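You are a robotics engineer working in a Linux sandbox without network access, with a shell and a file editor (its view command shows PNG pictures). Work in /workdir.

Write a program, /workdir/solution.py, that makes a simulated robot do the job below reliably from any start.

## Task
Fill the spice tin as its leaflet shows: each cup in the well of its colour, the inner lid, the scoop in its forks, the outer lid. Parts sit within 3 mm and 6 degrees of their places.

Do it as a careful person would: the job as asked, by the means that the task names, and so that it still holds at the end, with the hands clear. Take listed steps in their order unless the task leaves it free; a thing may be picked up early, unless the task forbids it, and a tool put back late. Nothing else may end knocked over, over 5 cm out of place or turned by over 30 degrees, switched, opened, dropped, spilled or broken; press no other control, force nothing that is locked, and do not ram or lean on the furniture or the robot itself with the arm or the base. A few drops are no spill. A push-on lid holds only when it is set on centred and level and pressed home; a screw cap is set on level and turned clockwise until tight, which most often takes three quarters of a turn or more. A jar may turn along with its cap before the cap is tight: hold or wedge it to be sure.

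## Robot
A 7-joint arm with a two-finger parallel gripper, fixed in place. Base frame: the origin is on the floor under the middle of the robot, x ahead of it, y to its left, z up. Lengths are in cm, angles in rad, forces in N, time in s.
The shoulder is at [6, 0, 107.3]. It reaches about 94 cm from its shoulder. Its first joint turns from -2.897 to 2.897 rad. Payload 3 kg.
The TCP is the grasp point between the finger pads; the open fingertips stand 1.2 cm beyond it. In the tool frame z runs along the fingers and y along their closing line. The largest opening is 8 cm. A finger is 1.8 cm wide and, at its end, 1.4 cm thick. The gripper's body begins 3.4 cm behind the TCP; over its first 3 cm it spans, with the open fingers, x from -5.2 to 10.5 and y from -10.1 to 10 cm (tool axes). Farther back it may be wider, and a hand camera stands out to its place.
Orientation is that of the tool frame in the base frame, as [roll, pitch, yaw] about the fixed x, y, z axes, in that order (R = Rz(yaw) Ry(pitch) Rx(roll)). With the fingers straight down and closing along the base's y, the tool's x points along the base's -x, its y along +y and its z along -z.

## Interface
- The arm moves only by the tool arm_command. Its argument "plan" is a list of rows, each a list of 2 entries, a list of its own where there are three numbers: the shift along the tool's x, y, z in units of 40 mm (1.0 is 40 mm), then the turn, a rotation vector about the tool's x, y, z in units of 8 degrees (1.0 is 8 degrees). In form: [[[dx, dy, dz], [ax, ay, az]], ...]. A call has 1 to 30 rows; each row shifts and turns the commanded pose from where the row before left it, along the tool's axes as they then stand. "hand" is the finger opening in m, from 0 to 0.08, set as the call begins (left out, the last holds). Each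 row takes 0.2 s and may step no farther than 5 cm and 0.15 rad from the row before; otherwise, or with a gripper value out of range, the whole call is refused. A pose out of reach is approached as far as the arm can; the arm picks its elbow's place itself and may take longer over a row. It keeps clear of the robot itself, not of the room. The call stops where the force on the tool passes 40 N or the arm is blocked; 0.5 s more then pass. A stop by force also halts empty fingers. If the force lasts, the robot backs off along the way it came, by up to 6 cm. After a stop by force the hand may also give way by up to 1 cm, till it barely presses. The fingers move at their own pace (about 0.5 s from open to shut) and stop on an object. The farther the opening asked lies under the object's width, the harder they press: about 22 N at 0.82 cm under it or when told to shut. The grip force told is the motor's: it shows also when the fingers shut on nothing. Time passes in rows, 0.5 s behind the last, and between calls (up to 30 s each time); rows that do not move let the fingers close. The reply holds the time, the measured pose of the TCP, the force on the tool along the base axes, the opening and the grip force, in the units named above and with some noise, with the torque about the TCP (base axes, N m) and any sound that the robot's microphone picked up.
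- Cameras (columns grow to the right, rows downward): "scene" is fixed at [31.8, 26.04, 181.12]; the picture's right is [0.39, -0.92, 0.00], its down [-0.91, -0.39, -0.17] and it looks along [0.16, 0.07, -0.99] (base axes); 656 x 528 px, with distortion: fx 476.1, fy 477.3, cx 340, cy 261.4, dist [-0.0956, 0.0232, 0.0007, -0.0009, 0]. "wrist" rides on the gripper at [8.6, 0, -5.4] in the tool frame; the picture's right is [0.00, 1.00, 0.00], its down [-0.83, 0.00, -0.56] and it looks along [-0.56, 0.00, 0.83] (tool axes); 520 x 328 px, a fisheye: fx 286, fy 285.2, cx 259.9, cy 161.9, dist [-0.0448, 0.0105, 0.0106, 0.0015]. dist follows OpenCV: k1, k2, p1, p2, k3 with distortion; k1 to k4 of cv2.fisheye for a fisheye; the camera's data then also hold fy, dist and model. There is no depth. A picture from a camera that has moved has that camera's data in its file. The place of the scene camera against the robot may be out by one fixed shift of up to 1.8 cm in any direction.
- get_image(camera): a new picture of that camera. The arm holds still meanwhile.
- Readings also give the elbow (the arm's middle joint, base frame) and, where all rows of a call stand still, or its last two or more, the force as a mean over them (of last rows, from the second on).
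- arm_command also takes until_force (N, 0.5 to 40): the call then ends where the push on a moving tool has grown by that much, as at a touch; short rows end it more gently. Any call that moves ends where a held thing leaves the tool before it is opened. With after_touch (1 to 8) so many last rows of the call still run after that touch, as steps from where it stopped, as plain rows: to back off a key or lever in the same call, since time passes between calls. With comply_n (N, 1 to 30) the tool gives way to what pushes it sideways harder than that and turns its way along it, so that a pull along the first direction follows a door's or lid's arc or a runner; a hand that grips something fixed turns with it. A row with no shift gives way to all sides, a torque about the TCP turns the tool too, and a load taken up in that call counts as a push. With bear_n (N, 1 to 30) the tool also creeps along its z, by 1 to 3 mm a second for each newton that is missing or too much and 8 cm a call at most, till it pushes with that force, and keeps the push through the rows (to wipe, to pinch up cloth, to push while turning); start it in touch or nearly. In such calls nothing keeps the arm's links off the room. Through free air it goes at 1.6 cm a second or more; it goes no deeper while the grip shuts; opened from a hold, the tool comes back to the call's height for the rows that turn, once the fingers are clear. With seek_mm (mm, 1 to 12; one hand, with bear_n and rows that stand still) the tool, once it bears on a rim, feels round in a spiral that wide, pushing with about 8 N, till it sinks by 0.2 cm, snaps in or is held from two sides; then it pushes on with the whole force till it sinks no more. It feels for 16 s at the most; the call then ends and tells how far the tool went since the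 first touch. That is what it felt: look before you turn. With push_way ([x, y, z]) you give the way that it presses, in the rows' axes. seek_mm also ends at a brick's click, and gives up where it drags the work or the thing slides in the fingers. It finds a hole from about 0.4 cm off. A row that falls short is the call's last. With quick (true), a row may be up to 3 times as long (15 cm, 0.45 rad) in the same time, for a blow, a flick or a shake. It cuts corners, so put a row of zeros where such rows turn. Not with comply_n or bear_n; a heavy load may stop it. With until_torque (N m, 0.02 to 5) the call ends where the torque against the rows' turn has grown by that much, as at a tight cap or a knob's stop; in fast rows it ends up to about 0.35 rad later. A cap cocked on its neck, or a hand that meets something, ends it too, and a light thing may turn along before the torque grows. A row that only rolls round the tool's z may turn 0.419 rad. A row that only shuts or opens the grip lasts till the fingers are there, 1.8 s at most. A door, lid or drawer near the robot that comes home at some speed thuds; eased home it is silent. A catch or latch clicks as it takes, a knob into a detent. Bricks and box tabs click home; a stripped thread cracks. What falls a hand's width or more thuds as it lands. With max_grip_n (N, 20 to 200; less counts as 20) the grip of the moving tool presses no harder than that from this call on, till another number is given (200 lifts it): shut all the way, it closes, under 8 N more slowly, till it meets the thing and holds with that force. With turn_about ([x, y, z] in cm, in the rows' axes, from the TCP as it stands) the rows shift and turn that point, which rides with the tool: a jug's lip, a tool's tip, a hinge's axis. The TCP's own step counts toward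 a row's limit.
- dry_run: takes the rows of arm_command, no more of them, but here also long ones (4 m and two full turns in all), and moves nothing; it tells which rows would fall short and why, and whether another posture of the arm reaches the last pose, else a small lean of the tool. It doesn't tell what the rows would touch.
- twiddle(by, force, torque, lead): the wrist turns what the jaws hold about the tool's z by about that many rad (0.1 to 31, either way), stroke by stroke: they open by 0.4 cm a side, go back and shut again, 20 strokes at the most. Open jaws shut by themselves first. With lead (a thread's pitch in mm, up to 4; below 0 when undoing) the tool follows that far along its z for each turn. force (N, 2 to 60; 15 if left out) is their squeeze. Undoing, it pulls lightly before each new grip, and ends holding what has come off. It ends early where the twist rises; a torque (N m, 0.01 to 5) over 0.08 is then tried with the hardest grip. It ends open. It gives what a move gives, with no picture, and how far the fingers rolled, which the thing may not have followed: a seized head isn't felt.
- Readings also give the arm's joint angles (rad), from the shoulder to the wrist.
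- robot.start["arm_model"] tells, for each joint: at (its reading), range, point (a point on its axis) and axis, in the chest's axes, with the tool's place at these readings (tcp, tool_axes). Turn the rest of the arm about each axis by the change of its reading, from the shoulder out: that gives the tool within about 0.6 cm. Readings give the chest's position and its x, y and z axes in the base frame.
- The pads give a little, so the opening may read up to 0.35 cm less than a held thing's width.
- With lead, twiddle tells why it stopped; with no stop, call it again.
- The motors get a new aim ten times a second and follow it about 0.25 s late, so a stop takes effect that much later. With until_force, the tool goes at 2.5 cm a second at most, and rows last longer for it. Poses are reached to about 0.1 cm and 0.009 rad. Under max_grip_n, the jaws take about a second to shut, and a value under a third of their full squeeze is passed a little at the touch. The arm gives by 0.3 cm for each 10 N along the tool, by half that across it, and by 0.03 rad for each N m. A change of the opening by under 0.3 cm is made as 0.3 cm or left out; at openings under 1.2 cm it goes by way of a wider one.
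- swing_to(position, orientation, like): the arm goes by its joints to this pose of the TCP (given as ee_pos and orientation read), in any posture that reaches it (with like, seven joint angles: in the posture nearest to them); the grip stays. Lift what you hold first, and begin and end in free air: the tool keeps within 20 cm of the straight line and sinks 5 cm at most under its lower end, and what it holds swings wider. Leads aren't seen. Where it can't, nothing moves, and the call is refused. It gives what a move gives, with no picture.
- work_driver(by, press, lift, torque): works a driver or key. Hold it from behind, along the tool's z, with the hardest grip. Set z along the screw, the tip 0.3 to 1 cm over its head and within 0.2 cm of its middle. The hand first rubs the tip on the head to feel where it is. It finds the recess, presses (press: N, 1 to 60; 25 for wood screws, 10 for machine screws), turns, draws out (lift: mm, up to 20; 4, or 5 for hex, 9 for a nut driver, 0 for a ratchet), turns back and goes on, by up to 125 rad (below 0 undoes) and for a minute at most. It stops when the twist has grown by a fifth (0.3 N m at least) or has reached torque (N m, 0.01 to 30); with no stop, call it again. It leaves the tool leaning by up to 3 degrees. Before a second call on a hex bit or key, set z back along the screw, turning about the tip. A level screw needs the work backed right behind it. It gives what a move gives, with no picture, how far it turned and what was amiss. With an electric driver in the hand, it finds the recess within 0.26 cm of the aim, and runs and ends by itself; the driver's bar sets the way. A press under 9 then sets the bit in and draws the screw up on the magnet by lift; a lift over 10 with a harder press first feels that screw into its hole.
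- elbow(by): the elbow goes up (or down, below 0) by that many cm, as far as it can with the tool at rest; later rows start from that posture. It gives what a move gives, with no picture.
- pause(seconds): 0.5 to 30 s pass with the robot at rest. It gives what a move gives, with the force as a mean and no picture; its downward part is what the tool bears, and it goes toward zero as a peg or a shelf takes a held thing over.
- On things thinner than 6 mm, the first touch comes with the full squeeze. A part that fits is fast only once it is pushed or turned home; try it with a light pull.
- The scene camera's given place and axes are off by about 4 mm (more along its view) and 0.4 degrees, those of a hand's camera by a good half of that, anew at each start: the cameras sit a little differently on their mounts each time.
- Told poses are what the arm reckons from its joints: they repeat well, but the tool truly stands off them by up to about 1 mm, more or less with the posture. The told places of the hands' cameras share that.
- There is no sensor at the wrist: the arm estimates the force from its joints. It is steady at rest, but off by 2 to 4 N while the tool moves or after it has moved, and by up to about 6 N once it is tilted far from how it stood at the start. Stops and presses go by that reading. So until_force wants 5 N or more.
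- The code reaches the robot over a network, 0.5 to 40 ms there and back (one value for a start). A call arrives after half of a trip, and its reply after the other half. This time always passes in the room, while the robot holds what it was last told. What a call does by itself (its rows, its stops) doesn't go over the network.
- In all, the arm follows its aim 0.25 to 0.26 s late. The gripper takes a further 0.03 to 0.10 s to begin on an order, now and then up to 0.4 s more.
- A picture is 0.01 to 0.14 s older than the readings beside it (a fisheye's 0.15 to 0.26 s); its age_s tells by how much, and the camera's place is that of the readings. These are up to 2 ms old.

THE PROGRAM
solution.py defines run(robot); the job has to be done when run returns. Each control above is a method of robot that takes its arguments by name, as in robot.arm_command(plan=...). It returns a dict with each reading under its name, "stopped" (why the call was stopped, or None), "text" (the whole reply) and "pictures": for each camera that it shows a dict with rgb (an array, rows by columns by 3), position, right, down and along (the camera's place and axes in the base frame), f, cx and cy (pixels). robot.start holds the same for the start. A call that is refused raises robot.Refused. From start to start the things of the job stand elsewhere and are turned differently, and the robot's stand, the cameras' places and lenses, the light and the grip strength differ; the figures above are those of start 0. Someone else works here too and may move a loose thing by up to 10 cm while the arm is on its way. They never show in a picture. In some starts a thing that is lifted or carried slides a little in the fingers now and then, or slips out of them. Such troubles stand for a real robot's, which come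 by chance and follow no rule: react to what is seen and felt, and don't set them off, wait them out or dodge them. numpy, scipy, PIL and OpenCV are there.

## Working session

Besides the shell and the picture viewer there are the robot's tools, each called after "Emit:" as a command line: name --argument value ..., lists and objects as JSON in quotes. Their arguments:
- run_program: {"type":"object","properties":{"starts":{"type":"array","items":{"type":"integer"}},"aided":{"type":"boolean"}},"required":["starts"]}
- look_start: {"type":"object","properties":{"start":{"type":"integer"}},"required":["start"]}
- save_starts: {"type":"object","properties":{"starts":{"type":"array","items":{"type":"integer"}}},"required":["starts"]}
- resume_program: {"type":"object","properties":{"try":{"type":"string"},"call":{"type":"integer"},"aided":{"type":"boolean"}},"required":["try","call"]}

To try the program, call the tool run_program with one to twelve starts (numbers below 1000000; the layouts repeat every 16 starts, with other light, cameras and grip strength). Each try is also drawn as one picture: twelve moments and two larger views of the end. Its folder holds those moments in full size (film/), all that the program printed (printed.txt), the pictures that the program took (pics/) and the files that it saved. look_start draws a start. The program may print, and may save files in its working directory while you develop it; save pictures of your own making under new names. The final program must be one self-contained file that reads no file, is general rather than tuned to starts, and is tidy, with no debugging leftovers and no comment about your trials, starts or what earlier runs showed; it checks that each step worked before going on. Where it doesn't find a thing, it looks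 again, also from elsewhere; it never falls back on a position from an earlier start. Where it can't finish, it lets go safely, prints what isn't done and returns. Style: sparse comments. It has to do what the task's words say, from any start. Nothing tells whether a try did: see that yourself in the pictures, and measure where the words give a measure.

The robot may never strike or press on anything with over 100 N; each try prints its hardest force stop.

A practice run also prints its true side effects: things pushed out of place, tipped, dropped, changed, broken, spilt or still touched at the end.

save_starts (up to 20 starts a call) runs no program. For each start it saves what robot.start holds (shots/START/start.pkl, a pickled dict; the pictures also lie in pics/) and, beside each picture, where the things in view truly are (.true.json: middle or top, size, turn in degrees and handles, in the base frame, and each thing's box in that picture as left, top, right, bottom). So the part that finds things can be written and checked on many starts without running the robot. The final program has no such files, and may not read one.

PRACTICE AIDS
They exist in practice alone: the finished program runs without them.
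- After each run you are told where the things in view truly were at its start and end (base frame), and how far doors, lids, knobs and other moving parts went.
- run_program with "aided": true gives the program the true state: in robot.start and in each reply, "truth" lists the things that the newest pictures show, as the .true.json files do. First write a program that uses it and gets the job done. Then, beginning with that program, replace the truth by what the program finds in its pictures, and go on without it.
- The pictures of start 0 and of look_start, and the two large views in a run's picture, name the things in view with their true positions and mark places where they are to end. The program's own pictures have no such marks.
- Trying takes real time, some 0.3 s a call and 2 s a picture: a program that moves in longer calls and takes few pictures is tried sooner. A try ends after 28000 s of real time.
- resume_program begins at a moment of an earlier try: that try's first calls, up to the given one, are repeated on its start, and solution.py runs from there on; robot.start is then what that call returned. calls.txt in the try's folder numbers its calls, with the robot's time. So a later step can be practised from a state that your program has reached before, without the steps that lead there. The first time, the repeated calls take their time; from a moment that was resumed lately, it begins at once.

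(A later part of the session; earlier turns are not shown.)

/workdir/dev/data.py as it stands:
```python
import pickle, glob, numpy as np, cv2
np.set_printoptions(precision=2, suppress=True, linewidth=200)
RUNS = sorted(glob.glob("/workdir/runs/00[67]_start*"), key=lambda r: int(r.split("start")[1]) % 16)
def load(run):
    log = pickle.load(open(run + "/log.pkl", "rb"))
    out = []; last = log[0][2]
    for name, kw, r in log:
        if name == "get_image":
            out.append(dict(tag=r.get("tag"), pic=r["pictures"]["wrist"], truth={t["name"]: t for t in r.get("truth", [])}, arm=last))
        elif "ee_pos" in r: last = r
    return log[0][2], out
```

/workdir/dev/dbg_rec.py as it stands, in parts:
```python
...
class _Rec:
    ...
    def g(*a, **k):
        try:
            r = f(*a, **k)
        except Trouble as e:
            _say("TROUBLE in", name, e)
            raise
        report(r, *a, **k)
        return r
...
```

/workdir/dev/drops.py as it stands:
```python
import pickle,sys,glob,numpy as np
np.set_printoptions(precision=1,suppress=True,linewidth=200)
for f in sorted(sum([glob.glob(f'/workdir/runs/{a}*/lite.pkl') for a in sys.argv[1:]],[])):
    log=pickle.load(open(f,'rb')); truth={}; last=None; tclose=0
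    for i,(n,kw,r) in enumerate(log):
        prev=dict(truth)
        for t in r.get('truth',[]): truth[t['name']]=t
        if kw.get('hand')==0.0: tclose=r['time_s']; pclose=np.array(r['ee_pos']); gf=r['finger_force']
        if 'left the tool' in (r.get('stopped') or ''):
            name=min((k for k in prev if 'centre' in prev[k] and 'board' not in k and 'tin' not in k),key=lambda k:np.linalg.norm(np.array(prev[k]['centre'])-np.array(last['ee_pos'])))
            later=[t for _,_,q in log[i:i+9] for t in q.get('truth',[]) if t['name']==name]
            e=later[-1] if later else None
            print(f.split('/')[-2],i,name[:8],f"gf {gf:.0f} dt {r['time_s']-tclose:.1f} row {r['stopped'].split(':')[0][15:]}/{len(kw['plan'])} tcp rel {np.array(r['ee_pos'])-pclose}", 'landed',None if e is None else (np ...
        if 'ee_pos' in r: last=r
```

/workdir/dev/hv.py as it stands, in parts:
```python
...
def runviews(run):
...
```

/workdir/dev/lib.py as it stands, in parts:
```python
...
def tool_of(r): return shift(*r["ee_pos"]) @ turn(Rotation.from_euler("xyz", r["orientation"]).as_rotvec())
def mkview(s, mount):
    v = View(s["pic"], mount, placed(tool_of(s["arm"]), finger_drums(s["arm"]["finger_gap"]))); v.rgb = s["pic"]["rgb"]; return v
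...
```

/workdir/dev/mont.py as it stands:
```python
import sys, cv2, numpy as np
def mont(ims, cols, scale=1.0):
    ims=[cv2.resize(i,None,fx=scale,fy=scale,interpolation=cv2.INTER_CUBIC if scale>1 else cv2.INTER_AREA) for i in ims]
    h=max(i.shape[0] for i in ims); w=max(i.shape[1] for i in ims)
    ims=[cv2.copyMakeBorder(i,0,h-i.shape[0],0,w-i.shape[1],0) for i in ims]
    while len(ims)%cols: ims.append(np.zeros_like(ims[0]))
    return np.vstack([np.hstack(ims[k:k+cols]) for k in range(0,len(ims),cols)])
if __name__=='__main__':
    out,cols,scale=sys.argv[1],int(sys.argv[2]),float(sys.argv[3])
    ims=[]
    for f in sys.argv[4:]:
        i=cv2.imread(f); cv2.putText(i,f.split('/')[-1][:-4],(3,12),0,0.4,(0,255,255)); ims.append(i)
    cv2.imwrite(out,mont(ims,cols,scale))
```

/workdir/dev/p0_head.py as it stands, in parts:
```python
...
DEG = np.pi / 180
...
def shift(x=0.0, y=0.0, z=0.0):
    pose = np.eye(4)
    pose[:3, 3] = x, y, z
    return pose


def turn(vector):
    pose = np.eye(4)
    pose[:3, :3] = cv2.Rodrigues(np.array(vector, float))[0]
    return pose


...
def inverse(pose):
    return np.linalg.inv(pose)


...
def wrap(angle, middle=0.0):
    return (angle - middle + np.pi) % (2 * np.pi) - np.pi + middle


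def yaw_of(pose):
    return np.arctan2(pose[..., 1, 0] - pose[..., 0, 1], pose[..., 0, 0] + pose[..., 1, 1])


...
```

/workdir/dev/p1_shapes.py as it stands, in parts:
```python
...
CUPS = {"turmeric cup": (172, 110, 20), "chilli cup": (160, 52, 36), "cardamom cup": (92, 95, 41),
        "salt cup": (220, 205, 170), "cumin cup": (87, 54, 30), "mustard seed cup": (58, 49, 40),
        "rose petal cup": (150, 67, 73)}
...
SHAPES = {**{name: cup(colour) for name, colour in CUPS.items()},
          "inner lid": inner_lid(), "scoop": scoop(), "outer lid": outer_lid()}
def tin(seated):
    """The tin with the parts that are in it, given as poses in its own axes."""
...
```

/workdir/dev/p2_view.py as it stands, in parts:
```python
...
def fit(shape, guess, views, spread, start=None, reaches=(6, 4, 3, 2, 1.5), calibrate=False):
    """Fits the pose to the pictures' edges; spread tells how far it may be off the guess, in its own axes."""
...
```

```bash
cd /workdir; python dev/check.py 022; python dev/drops.py 022; grep -n "inner lid" -A200 runs/022_start36/debug.txt | grep -n "in place True" -A40 | cut -c1-230 | head -70
```

```text
022_start32      cups worst xy 0.14 z 0.0 tilt 0 | inner [ 0.13 -0.16  0.  ] t0 y0.0 | woode [-0.08 -0.13  0.  ] t0 y0.0 | outer [ 0.13 -0.16  0.  ] t0 maxF 4
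022_start33      cups worst xy 0.11 z 0.0 tilt 0 | inner [0.   0.14 0.  ] t0 y-1.0 | woode [-0.21  0.1   0.  ] t0 y-2.0 | outer [0.   0.14 0.  ] t0 maxF 3
022_start34      cups worst xy 0.14 z 0.0 tilt 0 | inner [0.11 0.09 0.  ] t0 y0.0 | woode [0.03 0.06 0.  ] t0 y0.0 | outer [ 0.1  -0.01  0.  ] t0 maxF 5
022_start35      cups worst xy 0.16 z 0.0 tilt 0 | inner [-0.07  0.07  0.  ] t0 y-1.0 | woode [-0.38 -0.03  0.  ] t0 y-2.0 | outer [-0.07  0.07  0.  ] t0 maxF 4
022_start36      cups worst xy 0.14 z 0.0 tilt 0 | inner [-0.07  0.07  0.  ] t0 y0.0 | woode [-29.01  -0.38  -3.9 ] t0 y2.0 | outer [30.48  4.28 -2.8 ] t0 maxF 4
022_start37      cups worst xy 0.18 z 0.0 tilt 0 | inner [ 0.08 -0.06  0.  ] t0 y-1.0 | woode [-0.11 -0.1   0.  ] t0 y-1.0 | outer [0.14 0.02 0.  ] t0 maxF 4
022_start38      cups worst xy 0.10 z 0.0 tilt 0 | inner [ 0.05 -0.09  0.  ] t0 y-1.0 | woode [ 0.17 -0.04  0.  ] t0 y0.0 | outer [ 11.6  -37.97  -2.9 ] t5 maxF 5
022_start39      cups worst xy 0.15 z 0.0 tilt 0 | inner [-0.07  0.07  0.  ] t0 y0.0 | woode [-0.21  0.1   0.  ] t0 y-1.0 | outer [-0.07 -0.07  0.  ] t0 maxF 5
022_start35 323 wooden s gf 30 dt 2.0 row 8/10 tcp rel [0.1 0.1 6.6] landed (array([ 0.2, -0.1]), 75.9, 0)
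10:82-[253 p75]   in place True [ 0.04 -0.01 -0.05] [-0.02  0.18 -0.31]
11-83-[257 p77] inspect scoop true [29.9, 58.4, 75.9] err [ 0.07 -0.06  0.08] tilt 1.0/0 dyaw -0.1 score 0.74
12-84-[257 p77]   grasp scoop [-3.49  0.    1.  ] lean 1 twist 68 stretch 55.3
13-85-[266 p79]   hand tool in part [-3.5   0.01  0.96] rot [   0.81   -0.23 -179.94] score 0.71 gap 1.12 true [29.9, 58.4, 75.9] err [ 0.07 -0.04  0.06] tilt 0.7/0 dyaw 0.0
14-86-[269 p80]   hand tool in part [-3.5  -0.01  0.99] rot [   0.94   -0.53 -179.9 ] score 0.78 gap 1.12 true [50.9, 39.0, 82.4] err [ 0.04  0.04 -0.02] tilt 0.2/0 dyaw -0.3
15-87-[269 p80]   tin true [54.2, 42.3, 76.4] err [-0.11  0.13 -0.04] tilt 0.1/0 dyaw -0.5 score 0.58
16-88-[271 p81]   hand tool in part [-3.5  -0.02  0.97] rot [   0.97   -0.75 -179.86] score 0.81 gap 1.12 true [50.8, 39.1, 81.7] err [ 0.05 -0.03 -0.02] tilt 0.1/1 dyaw 0.4
17-89-[274 p81]   lower height 0.42 twist 93 stretch 50.8 off [0.08 0.04] F [-0.1, -0.8, 0.0]
18-90-[277 p82]   hand tool in part [-3.51 -0.02  0.99] rot [   0.97   -0.98 -179.9 ] score 0.78 gap 1.12 true [50.7, 39.0, 82.5] err [ 0.04  0.03 -0.06] tilt 0.3/1 dyaw -0.1
19-91-[277 p82]   tin true [54.2, 42.3, 76.4] err [-0.12  0.1  -0.05] tilt 0.1/0 dyaw -0.6 score 0.55
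20-92-[279 p83]   hand tool in part [-3.51 -0.03  0.99] rot [   0.88   -1.17 -179.86] score 0.80 gap 1.12 true [50.7, 39.0, 81.7] err [ 0.05  0.01 -0.02] tilt 0.4/1 dyaw -0.1
21-93-[282 p83]   lower height 0.66 twist 92 stretch 50.4 off [ 0. -0.] F [0.7, -0.8, 0.7]
22-94-[285 p84]   hand tool in part [-3.5  -0.04  1.  ] rot [   0.57   -1.42 -179.95] score 0.77 gap 1.12 true [50.7, 39.1, 82.5] err [ 0.08 -0.04 -0.04] tilt 0.6/1 dyaw -0.2
23-95-[285 p84]   tin true [54.2, 42.3, 76.4] err [-0.1   0.11 -0.04] tilt 0.0/0 dyaw -1.2 score 0.54
24-96-[287 p85]   hand tool in part [-3.5  -0.06  1.  ] rot [ -0.63   1.53 179.98] score 0.74 gap 1.12 true [50.7, 39.1, 81.7] err [0.05 0.08 0.  ] tilt 0.0/0 dyaw -0.2
25-97-[290 p85]   lower height 0.65 twist 92 stretch 50.6 off [0.05 0.09] F [-0.2, -0.1, 0.3]
26-98-[293 p86]   hand tool in part [-3.51 -0.02  0.98] rot [   0.83   -1.55 -179.93] score 0.79 gap 1.12 true [50.7, 39.1, 82.4] err [-0.   -0.01  0.04] tilt 0.1/0 dyaw 0.4
27-99-[293 p86]   tin true [54.2, 42.3, 76.4] err [-0.12  0.11 -0.01] tilt 0.1/0 dyaw -1.5 score 0.53
28-100-[295 p87]   hand tool in part [-3.5  -0.05  1.  ] rot [   0.55   -1.62 -179.95] score 0.78 gap 1.12 true [50.7, 39.1, 81.7] err [ 0.02 -0.   -0.05] tilt 0.1/0 dyaw -0.1
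29-101-[299 p87]   lower height 0.64 twist 92 stretch 50.3 off [0.   0.03] F [0.4, -0.9, -0.4]
30-102-[302 p88]   hand tool in part [-3.5   0.01  1.  ] rot [   0.45   -1.49 -179.94] score 0.75 gap 1.12 true [50.6, 39.0, 82.5] err [ 0.07  0.01 -0.04] tilt 0.1/0 dyaw -0.1
31-103-[302 p88]   tin true [54.2, 42.3, 76.4] err [-0.12  0.1  -0.03] tilt 0.0/0 dyaw -1.4 score 0.54
32-104-[304 p89]   hand tool in part [-3.5  -0.02  0.95] rot [ -0.46   1.48 179.98] score 0.80 gap 1.12 true [50.7, 39.1, 81.7] err [ 0.04 -0.    0.02] tilt 0.1/0 dyaw 0.3
33-105-[307 p89]   lower height 0.70 twist 92 stretch 50.5 off [ 0.06 -0.01] F [1.2, -0.9, 1.0]
34-106-[310 p90]   hand tool in part [-3.5  -0.02  1.  ] rot [  -0.04   -1.6  -179.94] score 0.78 gap 1.12 true [50.6, 39.1, 82.4] err [ 0.06 -0.03  0.02] tilt 0.3/0 dyaw 0.3
35-107-[310 p90]   tin true [54.2, 42.3, 76.4] err [-0.09  0.11 -0.03] tilt 0.0/0 dyaw -1.7 score 0.52
36-108-[312 p91]   hand tool in part [-3.5  -0.02  0.97] rot [  -0.     -1.74 -179.94] score 0.80 gap 1.12 true [50.7, 39.1, 81.7] err [ 0.04  0.01 -0.02] tilt 0.3/0 dyaw 0.3
37-109-[316 p91]   lower height 0.67 twist 91 stretch 50.5 off [ 0.04 -0.01] F [0.9, -1.1, 0.6]
38-110-[320 p92]   hand tool in part [-3.49 -0.02  0.98] rot [  -0.23   -1.78 -179.87] score 0.79 gap 1.12 true [29.9, 58.4, 82.5] err [0.08 0.   0.04] tilt 0.9/1 dyaw 0.2
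39-111-[323 p92]   lower height -0.02 twist 68 stretch 55.0 off [0.03 0.02] F [0.8, -1.3, 0.1]
40-112-[331 p94] inspect scoop true [29.9, 58.3, 75.9] err [0.01 0.07 0.04] tilt 1.2/0 dyaw -0.0 score 0.76
41-113-[331 p94]   grasp scoop [-3.49  0.    1.  ] lean 1 twist 68 stretch 55.2
42-114-[340 p96]   hand tool in part [-3.48 -0.    1.01] rot [   0.57   -0.14 -179.99] score 0.71 gap 1.12 true [29.9, 58.3, 76.0] err [-0.03  0.02 -0.08] tilt 0.7/0 dyaw 0.2
43-115-[343 p97]   hand tool in part [-3.49  0.02  1.04] rot [   0.41   -0.26 -179.9 ] score 0.77 gap 1.12 true [50.7, 39.1, 82.6] err [-0.02 -0.01 -0.07] tilt 0.1/1 dyaw -0.1
44-116-[343 p97]   tin true [54.2, 42.3, 76.4] err [-0.1   0.1  -0.02] tilt 0.0/0 dyaw -1.7 score 0.52
45-117-[345 p98]   hand tool in part [-3.49 -0.03  1.03] rot [   0.16   -0.61 -179.94] score 0.81 gap 1.12 true [50.7, 39.1, 81.7] err [ 0.04  0.02 -0.  ] tilt 0.3/1 dyaw -0.1
46-118-[349 p98]   lower height 0.62 twist 91 stretch 50.7 off [0.03 0.04] F [0.1, -0.6, 1.9]
47-119-[352 p99]   hand tool in part [-3.49 -0.    1.03] rot [   0.07   -0.76 -179.87] score 0.75 gap 1.12 true [50.7, 39.1, 82.5] err [-0.01  0.   -0.02] tilt 0.2/1 dyaw -0.1
48-120-[352 p99]   tin true [54.2, 42.3, 76.4] err [-0.08  0.11 -0.01] tilt 0.0/0 dyaw -1.7 score 0.53
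49-121-[354 p100]   hand tool in part [-3.5  -0.03  0.99] rot [  -0.06   -1.01 -179.9 ] score 0.78 gap 1.12 true [50.7, 39.1, 81.7] err [0.03 0.01 0.03] tilt 0.2/1 dyaw -0.1
50-122-[357 p100]   lower height 0.66 twist 92 stretch 50.6 off [0.05 0.03] F [0.1, 0.2, 0.4]
```

```bash
cd /workdir; head -3 runs/022_start38/debug.txt | cut -c1-250; tail -32 runs/022_start38/debug.txt | cut -c1-230; cat dev/pv.py dev/hv.py
```

```text
[15 p7] survey {'tin': 1, 'turm': 1, 'chil': 1, 'card': 1, 'salt': 1, 'cumi': 1, 'must': 3, 'rose': 1, 'inne': 1, 'scoo': 3, 'oute': 1} best in tin: [] wrong: []
[21 p10] mount [ 0.25  0.22 -0.3 ] [-0.1  -0.28  0.84] true [49.6, 39.2, 76.4] err [-0.1   0.17 -0.05] tilt 0.2/0 dyaw -0.7 score 0.72
[26 p12] inspect turmeric cup true [60.2, 23.9, 76.6] err [-0.11  0.15 -0.03] tilt 1.5/0 score 0.62/0.56
[235 p70]   grasp inner lid [-0.02 -0.04  2.45] lean 4 twist -46 stretch 71.0
[244 p72]   hand tool in part [ 0.04 -0.08  2.43] rot [ -2.2   -3.49 -60.34] score 0.63 gap 1.95 true [42.8, 71.1, 76.0] err [-0.06  0.18 -0.11] tilt 0.3/0 dyaw -0.8
[245 p73]   hand tool in part [ 0.05 -0.08  2.43] rot [ -2.21  -3.49 -60.34] score 0.64 gap 1.95 true [42.8, 71.1, 76.0] err [-0.06  0.19 -0.11] tilt 0.3/0 dyaw -0.8
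[248 p74]   hand tool in part [ 0.05 -0.11  2.41] rot [ -2.2   -3.51 -60.53] score 0.61 gap 1.95 true [40.1, 49.8, 88.3] err [-0.05  0.18 -0.05] tilt 0.2/0 dyaw -1.1
[248 p74]   tin true [49.6, 39.3, 76.4] err [-0.38  0.14 -0.08] tilt 0.2/0 dyaw -1.4 score 0.68
[252 p75]   hand tool in part [ 0.01 -0.13  2.4 ] rot [ -2.4   -3.58 -60.61] score 0.63 gap 1.95 true [49.4, 39.4, 81.4] err [-0.17  0.14 -0.03] tilt 0.3/0 dyaw -1.3
[256 p75]   lower height 0.16 twist 80 stretch 50.0 off [ 0.06 -0.02] F [2.3, 0.0, -0.7]
[264 p77] inspect inner lid true [49.6, 39.3, 79.4] err [-0.14  0.1  -0.05] tilt 0.2/0 dyaw -0.8 score 0.59
[264 p77]   in place True [ 0.08 -0.24 -0.1 ] [ 0.02 -0.16  0.59]
[268 p79] inspect scoop true [35.2, 62.5, 75.9] err [-0.08  0.06  0.09] tilt 0.8/0 dyaw -1.0 score 0.72
[268 p79]   grasp scoop [-3.49  0.    1.  ] lean 1 twist -110 stretch 61.4
[277 p81]   hand tool in part [-3.56 -0.08  0.93] rot [-0.08 -0.94 -0.92] score 0.60 gap 1.12 true [35.3, 62.5, 76.0] err [-0.21  0.18 -0.06] tilt 0.4/0 dyaw -0.5
[280 p82]   hand tool in part [-3.57 -0.11  0.86] rot [-0.13 -1.78 -1.13] score 0.60 gap 1.12 true [53.8, 37.2, 82.3] err [-0.19 -0.08  0.03] tilt 0.8/0 dyaw -1.3
[280 p82]   tin true [49.6, 39.3, 76.4] err [-0.34  0.27 -0.  ] tilt 0.0/0 dyaw -2.0 score 0.56
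[282 p83]   hand tool in part [-3.58 -0.1   0.84] rot [-0.17 -1.82 -1.03] score 0.62 gap 1.12 true [53.9, 37.2, 81.5] err [-0.24 -0.02  0.06] tilt 0.1/1 dyaw -1.3
[286 p83]   lower height 0.25 twist 25 stretch 50.3 off [-0.06  0.09] F [-0.9, -1.0, 0.8]
[294 p85] inspect scoop true [53.8, 37.4, 79.8] err [-0.15  0.2  -0.03] tilt 1.4/0 dyaw -1.1 score 0.72
[294 p85]   tin true [49.6, 39.3, 76.4] err [-0.39  0.32 -0.01] tilt 0.0/0 dyaw -1.7 score 0.54
[294 p85]   in place False [0.26 0.06 0.1 ] [ 0.02 -1.42  0.01]
[294 p85]   grasp scoop [-3.49  0.    1.  ] lean 1 twist 24 stretch 50.6
[303 p87]   hand tool in part [-3.55 -0.1   0.93] rot [-0.17 -1.23  0.1 ] score 0.58 gap 2.15 true [53.6, 37.5, 79.8] err [-0.01  0.11 -0.02] tilt 0.4/0 dyaw -1.5
[306 p88]   hand tool in part [-3.54 -0.11  0.92] rot [-0.24 -0.87  0.42] score 0.63 gap 2.15 true [53.6, 37.2, 82.5] err [-0.05  0.2  -0.05] tilt 0.3/0 dyaw -0.7
[306 p88]   tin NONE score 0.30
[308 p89]   hand tool in part [-3.54 -0.09  0.92] rot [-0.24 -0.87  0.62] score 0.65 gap 2.15 true [53.6, 37.1, 90.5] err [-0.05  0.19 -0.02] tilt 0.3/0 dyaw -1.5
[308 p89]   tin NONE score 0.24
[311 p90]   hand tool in part [-3.54 -0.15  0.92] rot [-0.3  -0.96  0.47] score 0.65 gap 2.15 true [53.8, 37.4, 82.5] err [-0.11  0.18 -0.04] tilt 1.2/1 dyaw -1.2
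[313 p90]   lower height 0.05 twist 24 stretch 50.5 off [0.02 0.02] F [0.3, -0.8, -0.2]
[335 p99] inspect tin NONE score 0.45
[349 p106] survey {'tin': 1, 'scoo': 3, 'oute': 1} best in tin: ['scoop'] wrong: ['scoop']
[367 p115] inspect tin NONE score 0.43
[381 p122] survey {'tin': 1, 'scoo': 3, 'oute': 1} best in tin: ['scoop'] wrong: []
[399 p131] inspect tin NONE score 0.45
import sys
from hv import *
# usage: pv.py run scale x0 y0 x1 y1 pics...
pics,notes=runviews(sys.argv[1]); sc=float(sys.argv[2]); x0,y0,x1,y1=map(int,sys.argv[3:7]); ims=[]
for a in sys.argv[7:]:
    p=int(a.rstrip('o')); s=pics[p]
    im=cv2.resize(np.clip(s['pic']['rgb'][...,::-1]*1.25,0,255).astype(np.uint8),None,fx=sc,fy=sc,interpolation=cv2.INTER_CUBIC)
    if a.endswith('o'):
        for kind,q,name,pose,mount in notes:
            if q==p or (kind=='inspect' and q==p+1):
                v=mkview(s,mount); sh=tin(name) if kind=='tin' else tin({}) if name=='tin' else SHAPES[name]
                P,_=v.outline(sh,pose)
                for u in (v.project(P)+0.5)*sc-0.5: cv2.circle(im,tuple(np.round(u*16).astype(int)),16,(255,255,0) if kind=='tin' else (0,255,255),-1,cv2.LINE_AA,4)
    im=im[int(y0*sc):int(y1*sc),int(x0*sc):int(x1*sc)].copy(); cv2.putText(im,a,(3,14),0,0.5,(0,255,0)); ims.append(im)
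cv2.imwrite('/tmp/m.png',mont(ims,max(1,min(len(ims),1600//ims[0].shape[1]))))
import sys
from lib import *
def runviews(run):
    log=pickle.load(open(f'/workdir/runs/{run}/log.pkl','rb'))
    out={}; last=log[0][2]; n=0
    for i,(name,kw,r) in enumerate(log):
        if name=='get_image':
            n+=1
            if 'wrist' in r['pictures']: out[n]=dict(i=i,pic=r['pictures']['wrist'],arm=last,truth={t['name']:t for t in r.get('truth',[])})
        elif 'ee_pos' in r: last=r
    return out, pickle.load(open(f'/workdir/runs/{run}/notes.pkl','rb'))
if __name__=='__main__':
    pics,notes=runviews(sys.argv[1])
    want=[int(a) for a in sys.argv[2:]]
    ims=[]
    for kind,p,name,pose,mount in notes:
        if p in want:
            v=mkview(pics[p],mount)
            ims.append(draw(v,SHAPES[name],pose,scale=3,pad=60))
    mont(ims,'/tmp/m.png') if False else None
    H=max(i.shape[0] for i in ims)
    ims=[np.pad(i,((0,H-i.shape[0]),(0,4),(0,0))) for i in ims]
    rows=[np.hstack(ims[k:k+3]) for k in range(0,len(ims),3)]
    W=max(r.shape[1] for r in rows)
    cv2.imwrite('/tmp/m.png',np.vstack([np.pad(r,((0,4),(0,W-r.shape[1]),(0,0))) for r in rows]))
```

```bash
cd /workdir/dev; ls -la ../runs/022_start36/ | head -20; python pv.py 022_start36 2.2 100 0 420 240 80 80o 82o 90o
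```

```text
total 132192
drwxr-xr-x  4 agent agent      4096 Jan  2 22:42 .
drwxr-xr-x 69 agent agent      4096 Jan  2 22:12 ..
-rw-r--r--  1 agent agent     23495 Jan  1  1970 calls.txt
-rw-r--r--  1 agent agent     46538 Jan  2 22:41 debug.txt
drwxr-xr-x  2 agent agent      4096 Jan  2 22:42 film
-rw-r--r--  1 agent agent   1366886 Jan  1  1970 film.png
-rw-r--r--  1 agent agent   3360720 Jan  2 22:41 lite.pkl
-rw-r--r--  1 agent agent 130406654 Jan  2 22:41 log.pkl
-rw-r--r--  1 agent agent     51300 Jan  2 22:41 notes.pkl
drwxr-xr-x  2 agent agent     20480 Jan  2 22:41 pics
-rw-r--r--  1 agent agent       746 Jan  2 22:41 printed.txt
-rw-r--r--  1 agent agent     57997 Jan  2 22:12 solution.py
```

View /tmp/m.png

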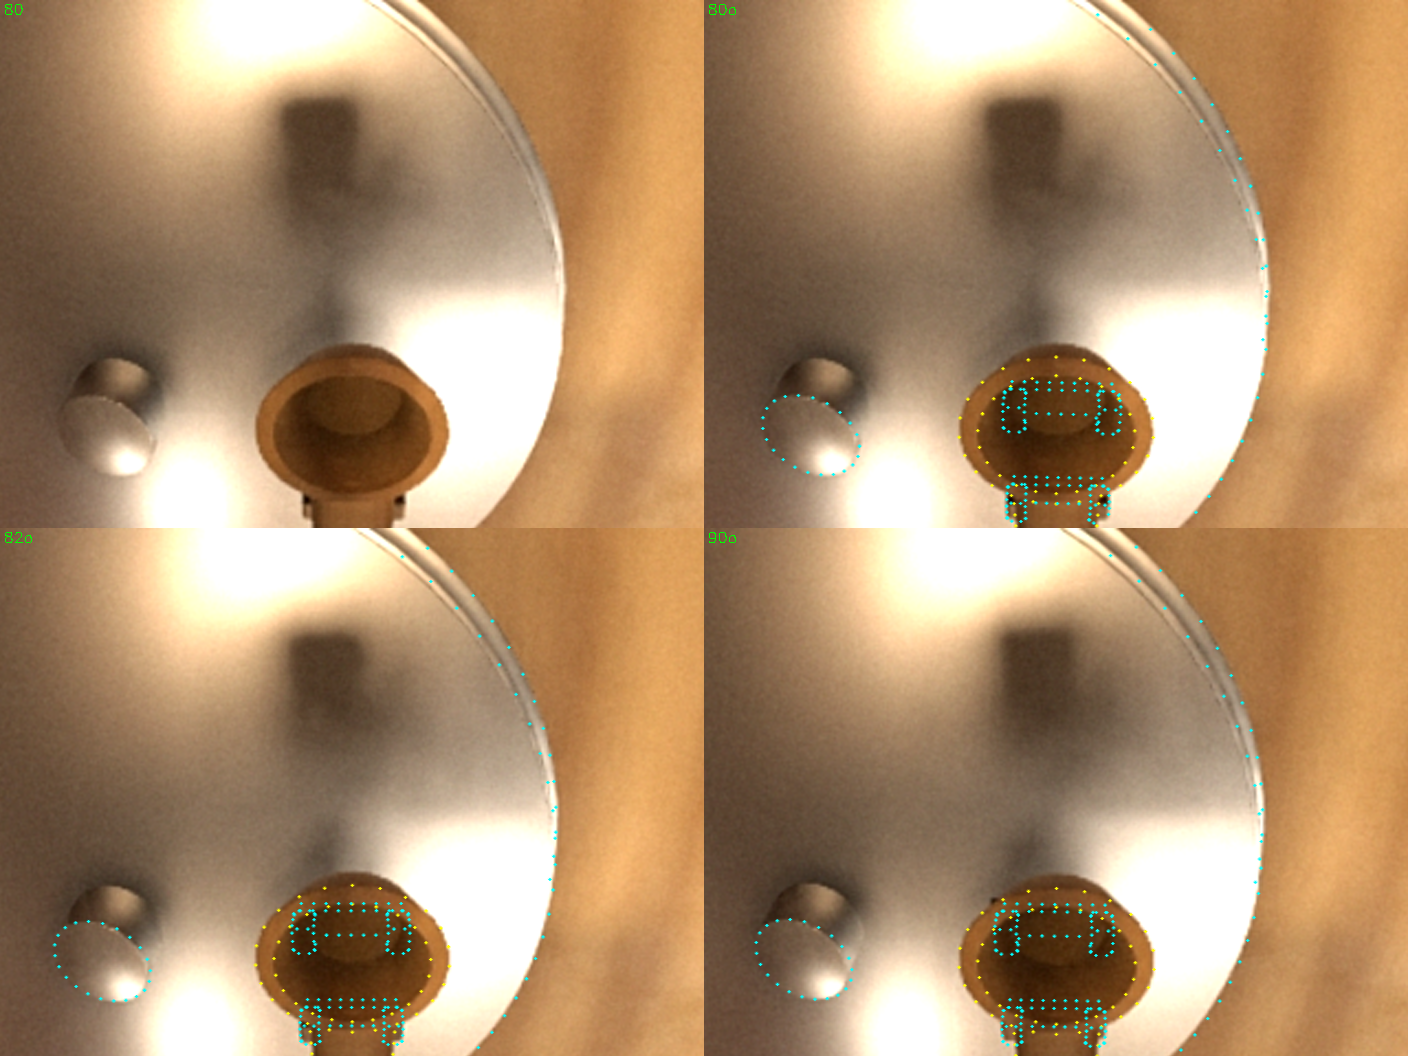

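```bash
cd /workdir; cat dev/lib.py | head -60; for d in runs/01[5-8]_* runs/022_*; do echo -n "$(basename $d) "; grep -m1 mount $d/debug.txt | sed 's/.*mount//; s/true \[[^]]*\]//; s/tilt [^ ]*//' | tr '\n' ' '; grep -A1 -m1 "grasp scoop" $d/debug.txt | tail -1 | sed 's/.*tool in part//; s/score.*//'; done
```

```text
import glob as _g, os as _os
for _f in sorted(_g.glob("/workdir/dev/p[0-9]_*.py")):
    exec(compile(open(_f).read(), _f, "exec"))
from data import *
from mont import mont
def tool_of(r): return shift(*r["ee_pos"]) @ turn(Rotation.from_euler("xyz", r["orientation"]).as_rotvec())
def mkview(s, mount):
    v = View(s["pic"], mount, placed(tool_of(s["arm"]), finger_drums(s["arm"]["finger_gap"]))); v.rgb = s["pic"]["rgb"]; return v
def draw(v, shape, pose, scale=3, crop=True, gain=1.0, pad=20):
    im = cv2.resize(np.clip(v.rgb[..., ::-1] * float(gain), 0, 255).astype(np.uint8), None, fx=scale, fy=scale, interpolation=cv2.INTER_CUBIC)
    P, _ = v.outline(shape, pose)
    if not len(P): return im[:10,:10]
    uv = (v.project(P) + 0.5) * scale - 0.5
    for u in uv: cv2.circle(im, tuple(np.round(u * 16).astype(int)), 16, (0, 255, 255), -1, cv2.LINE_AA, 4)
    if crop:
        lo = np.maximum(uv.min(0) - pad, 0).astype(int); hi = (uv.max(0) + pad).astype(int)
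        im = im[lo[1]:hi[1], lo[0]:hi[0]]
    return im
def tinpose(t): return shift(*t["centre"][:2], t["foot_top_z"][0]) @ turn(t["yaw"] * DEG * Z)
KINDS = {"round spice tin": tin({}), **{("wooden spice scoop" if n == "scoop" else n): k for n, k in SHAPES.items()}}
def truepose(t):
    n = t["name"]; yaw = turn(t["yaw"] * DEG * Z)
    if n.endswith("cup"): return shift(*t["centre"]) @ shift(z=1.8)
    if "scoop" in n: return shift(*t["centre"]) @ yaw @ shift(2.21)
    return shift(*t["centre"]) @ shift(z=-t["size"][2] / 2) @ yaw
015_start0  [ 0.03 -0.32  0.06] [-0.21  0.21 -0.24]  err [0.07 0.05 0.01]  dyaw 0.4 score 0.72  [-3.47  0.07  1.07] rot [-0.02  0.76  0.61] 
015_start15  [-0.23  0.07 -0.25] [-0.27  0.33 -0.42]  err [-0.1   0.03  0.01]  dyaw 0.6 score 0.71 015_start3  [0.04 0.16 0.15] [-0.37  0.42 -0.22]  err [-0.02 -0.05  0.  ]  dyaw 0.7 score 0.72  [-3.5  -0.07  1.  ] rot [   0.36   -0.47 -179.78] 
015_start6  [ 0.15  0.1  -0.35] [-0.28  0.17 -0.1 ]  err [-0.05  0.06  0.04]  dyaw 0.4 score 0.71  [-3.45  0.04  1.13] rot [0.01 1.02 0.17] 
016_start15  [-0.27  0.07 -0.25] [-0.26  0.41 -0.44]  err [-0.1   0.03  0.  ]  dyaw 0.7 score 0.71 016_start4  [-0.02 -0.02 -0.43] [-0.1   0.18 -0.15]  err [-0.01  0.01 -0.02]  dyaw 0.4 score 0.66  [-3.51  0.01  0.95] rot [   0.33   -0.08 -179.99] 
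016_start7  [ 0.31  0.05 -0.14] [-0.13  0.47 -0.12]  err [-0.08  0.04  0.02]  dyaw 0.3 score 0.71  [-3.47 -0.05  0.96] rot [   0.43   -0.23 -179.99] 
016_start8  [ 0.28  0.11 -0.32] [-0.22 -0.03  0.42]  err [-0.04 -0.05 -0.02]  dyaw -0.2 score 0.72  [-3.48  0.    1.  ] rot [ -0.82   0.03 179.81] 
017_start10  [-0.13  0.02 -0.08] [-0.32  0.45 -0.19]  err [-0.01 -0.03  0.  ]  dyaw 0.2 score 0.72  [-3.51  0.01  1.01] rot [   0.36   -0.22 -179.76] 
017_start11  [ 0.29 -0.04 -0.57] [-0.19 -0.06  0.04]  err [0.02 0.01 0.03]  dyaw 0.0 score 0.70  [-3.54 -0.02  0.86] rot [ -3.91   0.1  179.95] 
017_start15  [-0.27  0.07 -0.26] [-0.28  0.41 -0.41]  err [-0.1   0.03  0.01]  dyaw 0.6 score 0.70  [-3.48 -0.06  0.95] rot [ -1.04   0.28 179.81] 
017_start9  [0.36 0.3  0.28] [-0.22 -0.22  0.54]  err [ 0.04  0.05 -0.01]  dyaw 0.0 score 0.66  [-3.46  0.02  0.92] rot [   0.67   -0.11 -179.9 ] 
018_start12  [ 0.18 -0.1   0.22] [-0.04  0.09 -0.01]  err [-0.04  0.07 -0.  ]  dyaw -0.3 score 0.69  [-3.49 -0.02  1.01] rot [  0.06   0.28 179.99] 
018_start13  [ 0.12  0.15 -0.12] [-0.31  0.11  0.06]  err [-0.01 -0.03  0.  ]  dyaw -0.5 score 0.73  [-3.54 -0.01  1.03] rot [   0.11   -0.25 -179.9 ] 
018_start14  [-0.06  0.27  0.35] [-0.07  0.2  -0.02]  err [-0.07 -0.09 -0.02]  dyaw -0.2 score 0.73  [-3.44 -0.01  1.05] rot [   0.31   -0.18 -179.97] 
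018_start17  [-0.02  0.12 -0.16] [-0.18  0.22  0.05]  err [ 0.02  0.   -0.01]  dyaw -0.2 score 0.66  [-3.49  0.01  1.  ] rot [ -0.37   0.02 179.87] 
018_start18  [-0.03  0.23 -0.2 ] [-0.33  0.08 -0.02]  err [ 0.02  0.04 -0.  ]  dyaw -0.0 score 0.72  [-3.51  0.01  0.94] rot [0.01 0.07 0.05] 
018_start21  [0.   0.22 0.16] [-0.35 -0.16  0.28]  err [ 0.08  0.02 -0.  ]  dyaw -1.0 score 0.70  [-3.46 -0.    1.09] rot [ 0.07  0.49 -0.25] 
022_start32  [ 0.17 -0.04  0.15] [-0.35  0.26  0.04]  err [0.03 0.01 0.02]  dyaw 0.4 score 0.70  [-3.51  0.03  1.05] rot [-0.03  0.07  0.34] 
022_start33  [ 0.1  -0.13 -0.22] [-0.33  0.37 -0.29]  err [ 0.   -0.03  0.02]  dyaw 0.3 score 0.72  [-3.51 -0.06  0.97] rot [   1.18   -0.36 -179.77] 
022_start34  [-0.03 -0.11 -0.36] [0.08 0.2  0.15]  err [ 0.01 -0.01  0.01]  dyaw -0.4 score 0.67  [-3.5  -0.02  0.89] rot [-0.02 -0.63 -0.06] 
022_start35  [-0.1   0.2   0.31] [-0.24  0.42 -0.38]  err [-0.11 -0.07 -0.03]  dyaw 0.9 score 0.67  [-3.51 -0.09  1.02] rot [  0.17   0.45 179.73] 
022_start36  [ 0.02 -0.14  0.01] [-0.21  0.18  0.  ]  err [-0.03  0.02 -0.01]  dyaw 0.4 score 0.72  [-3.5   0.01  0.96] rot [   0.81   -0.23 -179.94] 
022_start37  [0.1  0.17 0.06] [-0.12  0.2   0.08]  err [ 0.04 -0.    0.03]  dyaw -0.3 score 0.70  [-3.46  0.    0.93] rot [-0.02  1.67  0.01] 
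022_start38  [ 0.25  0.22 -0.3 ] [-0.1  -0.28  0.84]  err [-0.1   0.17 -0.05]  dyaw -0.7 score 0.72  [-3.56 -0.08  0.93] rot [-0.08 -0.94 -0.92] 
022_start39  [ 0.03 -0.18 -0.25] [ 0.    0.12 -0.2 ]  err [-0.09  0.01 -0.02]  dyaw 0.1 score 0.72  [-3.54 -0.01  1.02] rot [   0.82   -0.15 -179.83] 
```

```bash
cd /workdir/dev; ls -la ../runs/*/log.pkl | awk '{print $5, $9}' | tail -20; cat > t50.py <<'EOF'
import os; os.environ['OMP_NUM_THREADS']='1'; os.environ['OPENBLAS_NUM_THREADS']='1'
from hv import *
from multiprocessing import Pool
def ev(run):
    pics,notes=runviews(run); out=[]
    t=pics[8]['truth']['round spice tin']; g=shift(*t['centre'][:2],74)@turn(t['yaw']*DEG*Z)
    hands=[n for n in notes if n[0]=='hand']
    sc=[n for n in hands if n[2]=='scoop'][:1]
    cups=[]; seen=set()
    for n in hands:
        if n[2] in CUPS and n[2] not in seen: seen.add(n[2]); cups.append(n)
    for label,idx in [('3',[8,9,10]),('3+survey',[8,9,10,1,2,3,4,5,6,7])]:
        views=[mkview(pics[i],np.zeros(6)) for i in idx]
        pose,s=fit(tin({}),g,views,(1,1,0.05,0.002,0.002,0.1),reaches=(10,8,6,4,3,2,1.5,1.5),calibrate=True)
        m=views[0].mount; ys=[]
        for n in sc+cups[:3]:
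            v=mkview(pics[n[1]],m); play=np.array([0.3,0.3,0.3,0.01,0.1,0.05 if n[2]=='scoop' else 1e-3])
            p,s2=fit(SHAPES[n[2]],n[3],[v],play)
            h=inverse(tool_of(pics[n[1]]['arm']))@p
            ys.append(h[1,3])
            if n[2]=='scoop': ys.append(np.degrees(np.arctan(h[1,0]/h[0,0])))
        out.append(f"{run} {label:9s} mount {m[:3].round(2)} {(m[3:]/DEG).round(2)} err {(pose[:2,3]-g[:2,3]).round(2)} dyaw {wrap(yaw_of(pose)-yaw_of(g))/DEG:.1f} hand {np.round(ys,2)}")
    return '\n'.join(out)
if __name__=='__main__':
    with Pool(2) as p:
        for s in p.imap(ev,[f'022_start{i}' for i in range(32,40)]): print(s)
EOF
python t50.py
```

```text
18154907 ../runs/007_start27/log.pkl
18153579 ../runs/007_start28/log.pkl
18155279 ../runs/007_start29/log.pkl
18155131 ../runs/007_start30/log.pkl
14165778 ../runs/008_start0/log.pkl
75027589 ../runs/019_start0/log.pkl
72012744 ../runs/019_start5/log.pkl
73238796 ../runs/020_start0/log.pkl
63682875 ../runs/020_start5/log.pkl
109574260 ../runs/021_start12/log.pkl
36913668 ../runs/021_start14/log.pkl
62040338 ../runs/021_start21/log.pkl
50309173 ../runs/022_start32/log.pkl
53452082 ../runs/022_start33/log.pkl
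58703018 ../runs/022_start34/log.pkl
60279130 ../runs/022_start35/log.pkl
130406654 ../runs/022_start36/log.pkl
68223943 ../runs/022_start37/log.pkl
69973361 ../runs/022_start38/log.pkl
52411572 ../runs/022_start39/log.pkl
022_start32 3         mount [ 0.17 -0.04  0.15] [-0.35  0.26  0.04] err [0.03 0.01] dyaw 0.4 hand [ 0.01 -0.62 -0.03 -0.05 -0.04]
022_start32 3+survey  mount [0.25 0.05 0.07] [-0.18  0.06  0.2 ] err [0.03 0.01] dyaw 0.1 hand [-0.01  0.22  0.01 -0.01  0.01]
022_start33 3         mount [ 0.1  -0.13 -0.22] [-0.33  0.37 -0.3 ] err [ 0.   -0.03] dyaw 0.3 hand [-0.08 -0.43 -0.03 -0.04 -0.08]
022_start33 3+survey  mount [ 0.26 -0.12 -0.24] [-0.31 -0.03 -0.02] err [ 0.   -0.03] dyaw -0.0 hand [0.03 0.2  0.05 0.04 0.  ]
022_start34 3         mount [-0.03 -0.11 -0.36] [0.09 0.19 0.18] err [ 0.01 -0.  ] dyaw -0.5 hand [ 0.01  0.08 -0.01  0.01  0.02]
022_start34 3+survey  mount [-0.03 -0.03 -0.44] [ 0.24  0.21 -0.02] err [ 0.   -0.01] dyaw -0.3 hand [ 0.06 -0.24  0.    0.03  0.03]
022_start35 3         mount [-0.1   0.19  0.32] [-0.25  0.42 -0.38] err [-0.12 -0.07] dyaw 0.9 hand [-0.06  0.34 -0.07  0.04 -0.06]
022_start35 3+survey  mount [-0.02  0.23  0.27] [-0.18  0.2  -0.05] err [-0.11 -0.08] dyaw 0.5 hand [-0.01  0.16 -0.05  0.07 -0.03]
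022_start36 3         mount [ 0.02 -0.14  0.01] [-0.22  0.19 -0.  ] err [-0.03  0.03] dyaw 0.4 hand [ 0.01 -0.13 -0.04 -0.   -0.01]
022_start36 3+survey  mount [ 0.1  -0.11 -0.05] [-0.15  0.   -0.01] err [-0.04  0.02] dyaw 0.4 hand [ 0.06 -0.03  0.01  0.04  0.03]
022_start37 3         mount [0.09 0.17 0.06] [-0.12  0.22  0.08] err [ 0.04 -0.  ] dyaw -0.3 hand [-0.01  0.16 -0.   -0.01 -0.01]
022_start37 3+survey  mount [0.12 0.27 0.02] [ 0.09  0.15 -0.01] err [ 0.04 -0.01] dyaw -0.2 hand [ 0.04 -0.16  0.03  0.02  0.02]
022_start38 3         mount [ 0.25  0.22 -0.3 ] [-0.11 -0.27  0.83] err [-0.11  0.18] dyaw -0.7 hand [-0.01  1.48  0.08  0.08  0.06]
022_start38 3+survey  mount [ 0.15  0.28 -0.34] [ 0.01 -0.01 -0.04] err [-0.11  0.18] dyaw 0.2 hand [0.05 0.61 0.1  0.09 0.07]
022_start39 3         mount [ 0.03 -0.18 -0.25] [ 0.    0.12 -0.19] err [-0.09  0.02] dyaw 0.1 hand [-0.02 -0.24 -0.    0.01  0.02]
022_start39 3+survey  mount [ 0.09 -0.17 -0.25] [ 0.03 -0.02 -0.13] err [-0.09  0.01] dyaw -0.0 hand [ 0.02 -0.02  0.03  0.04  0.06]
```

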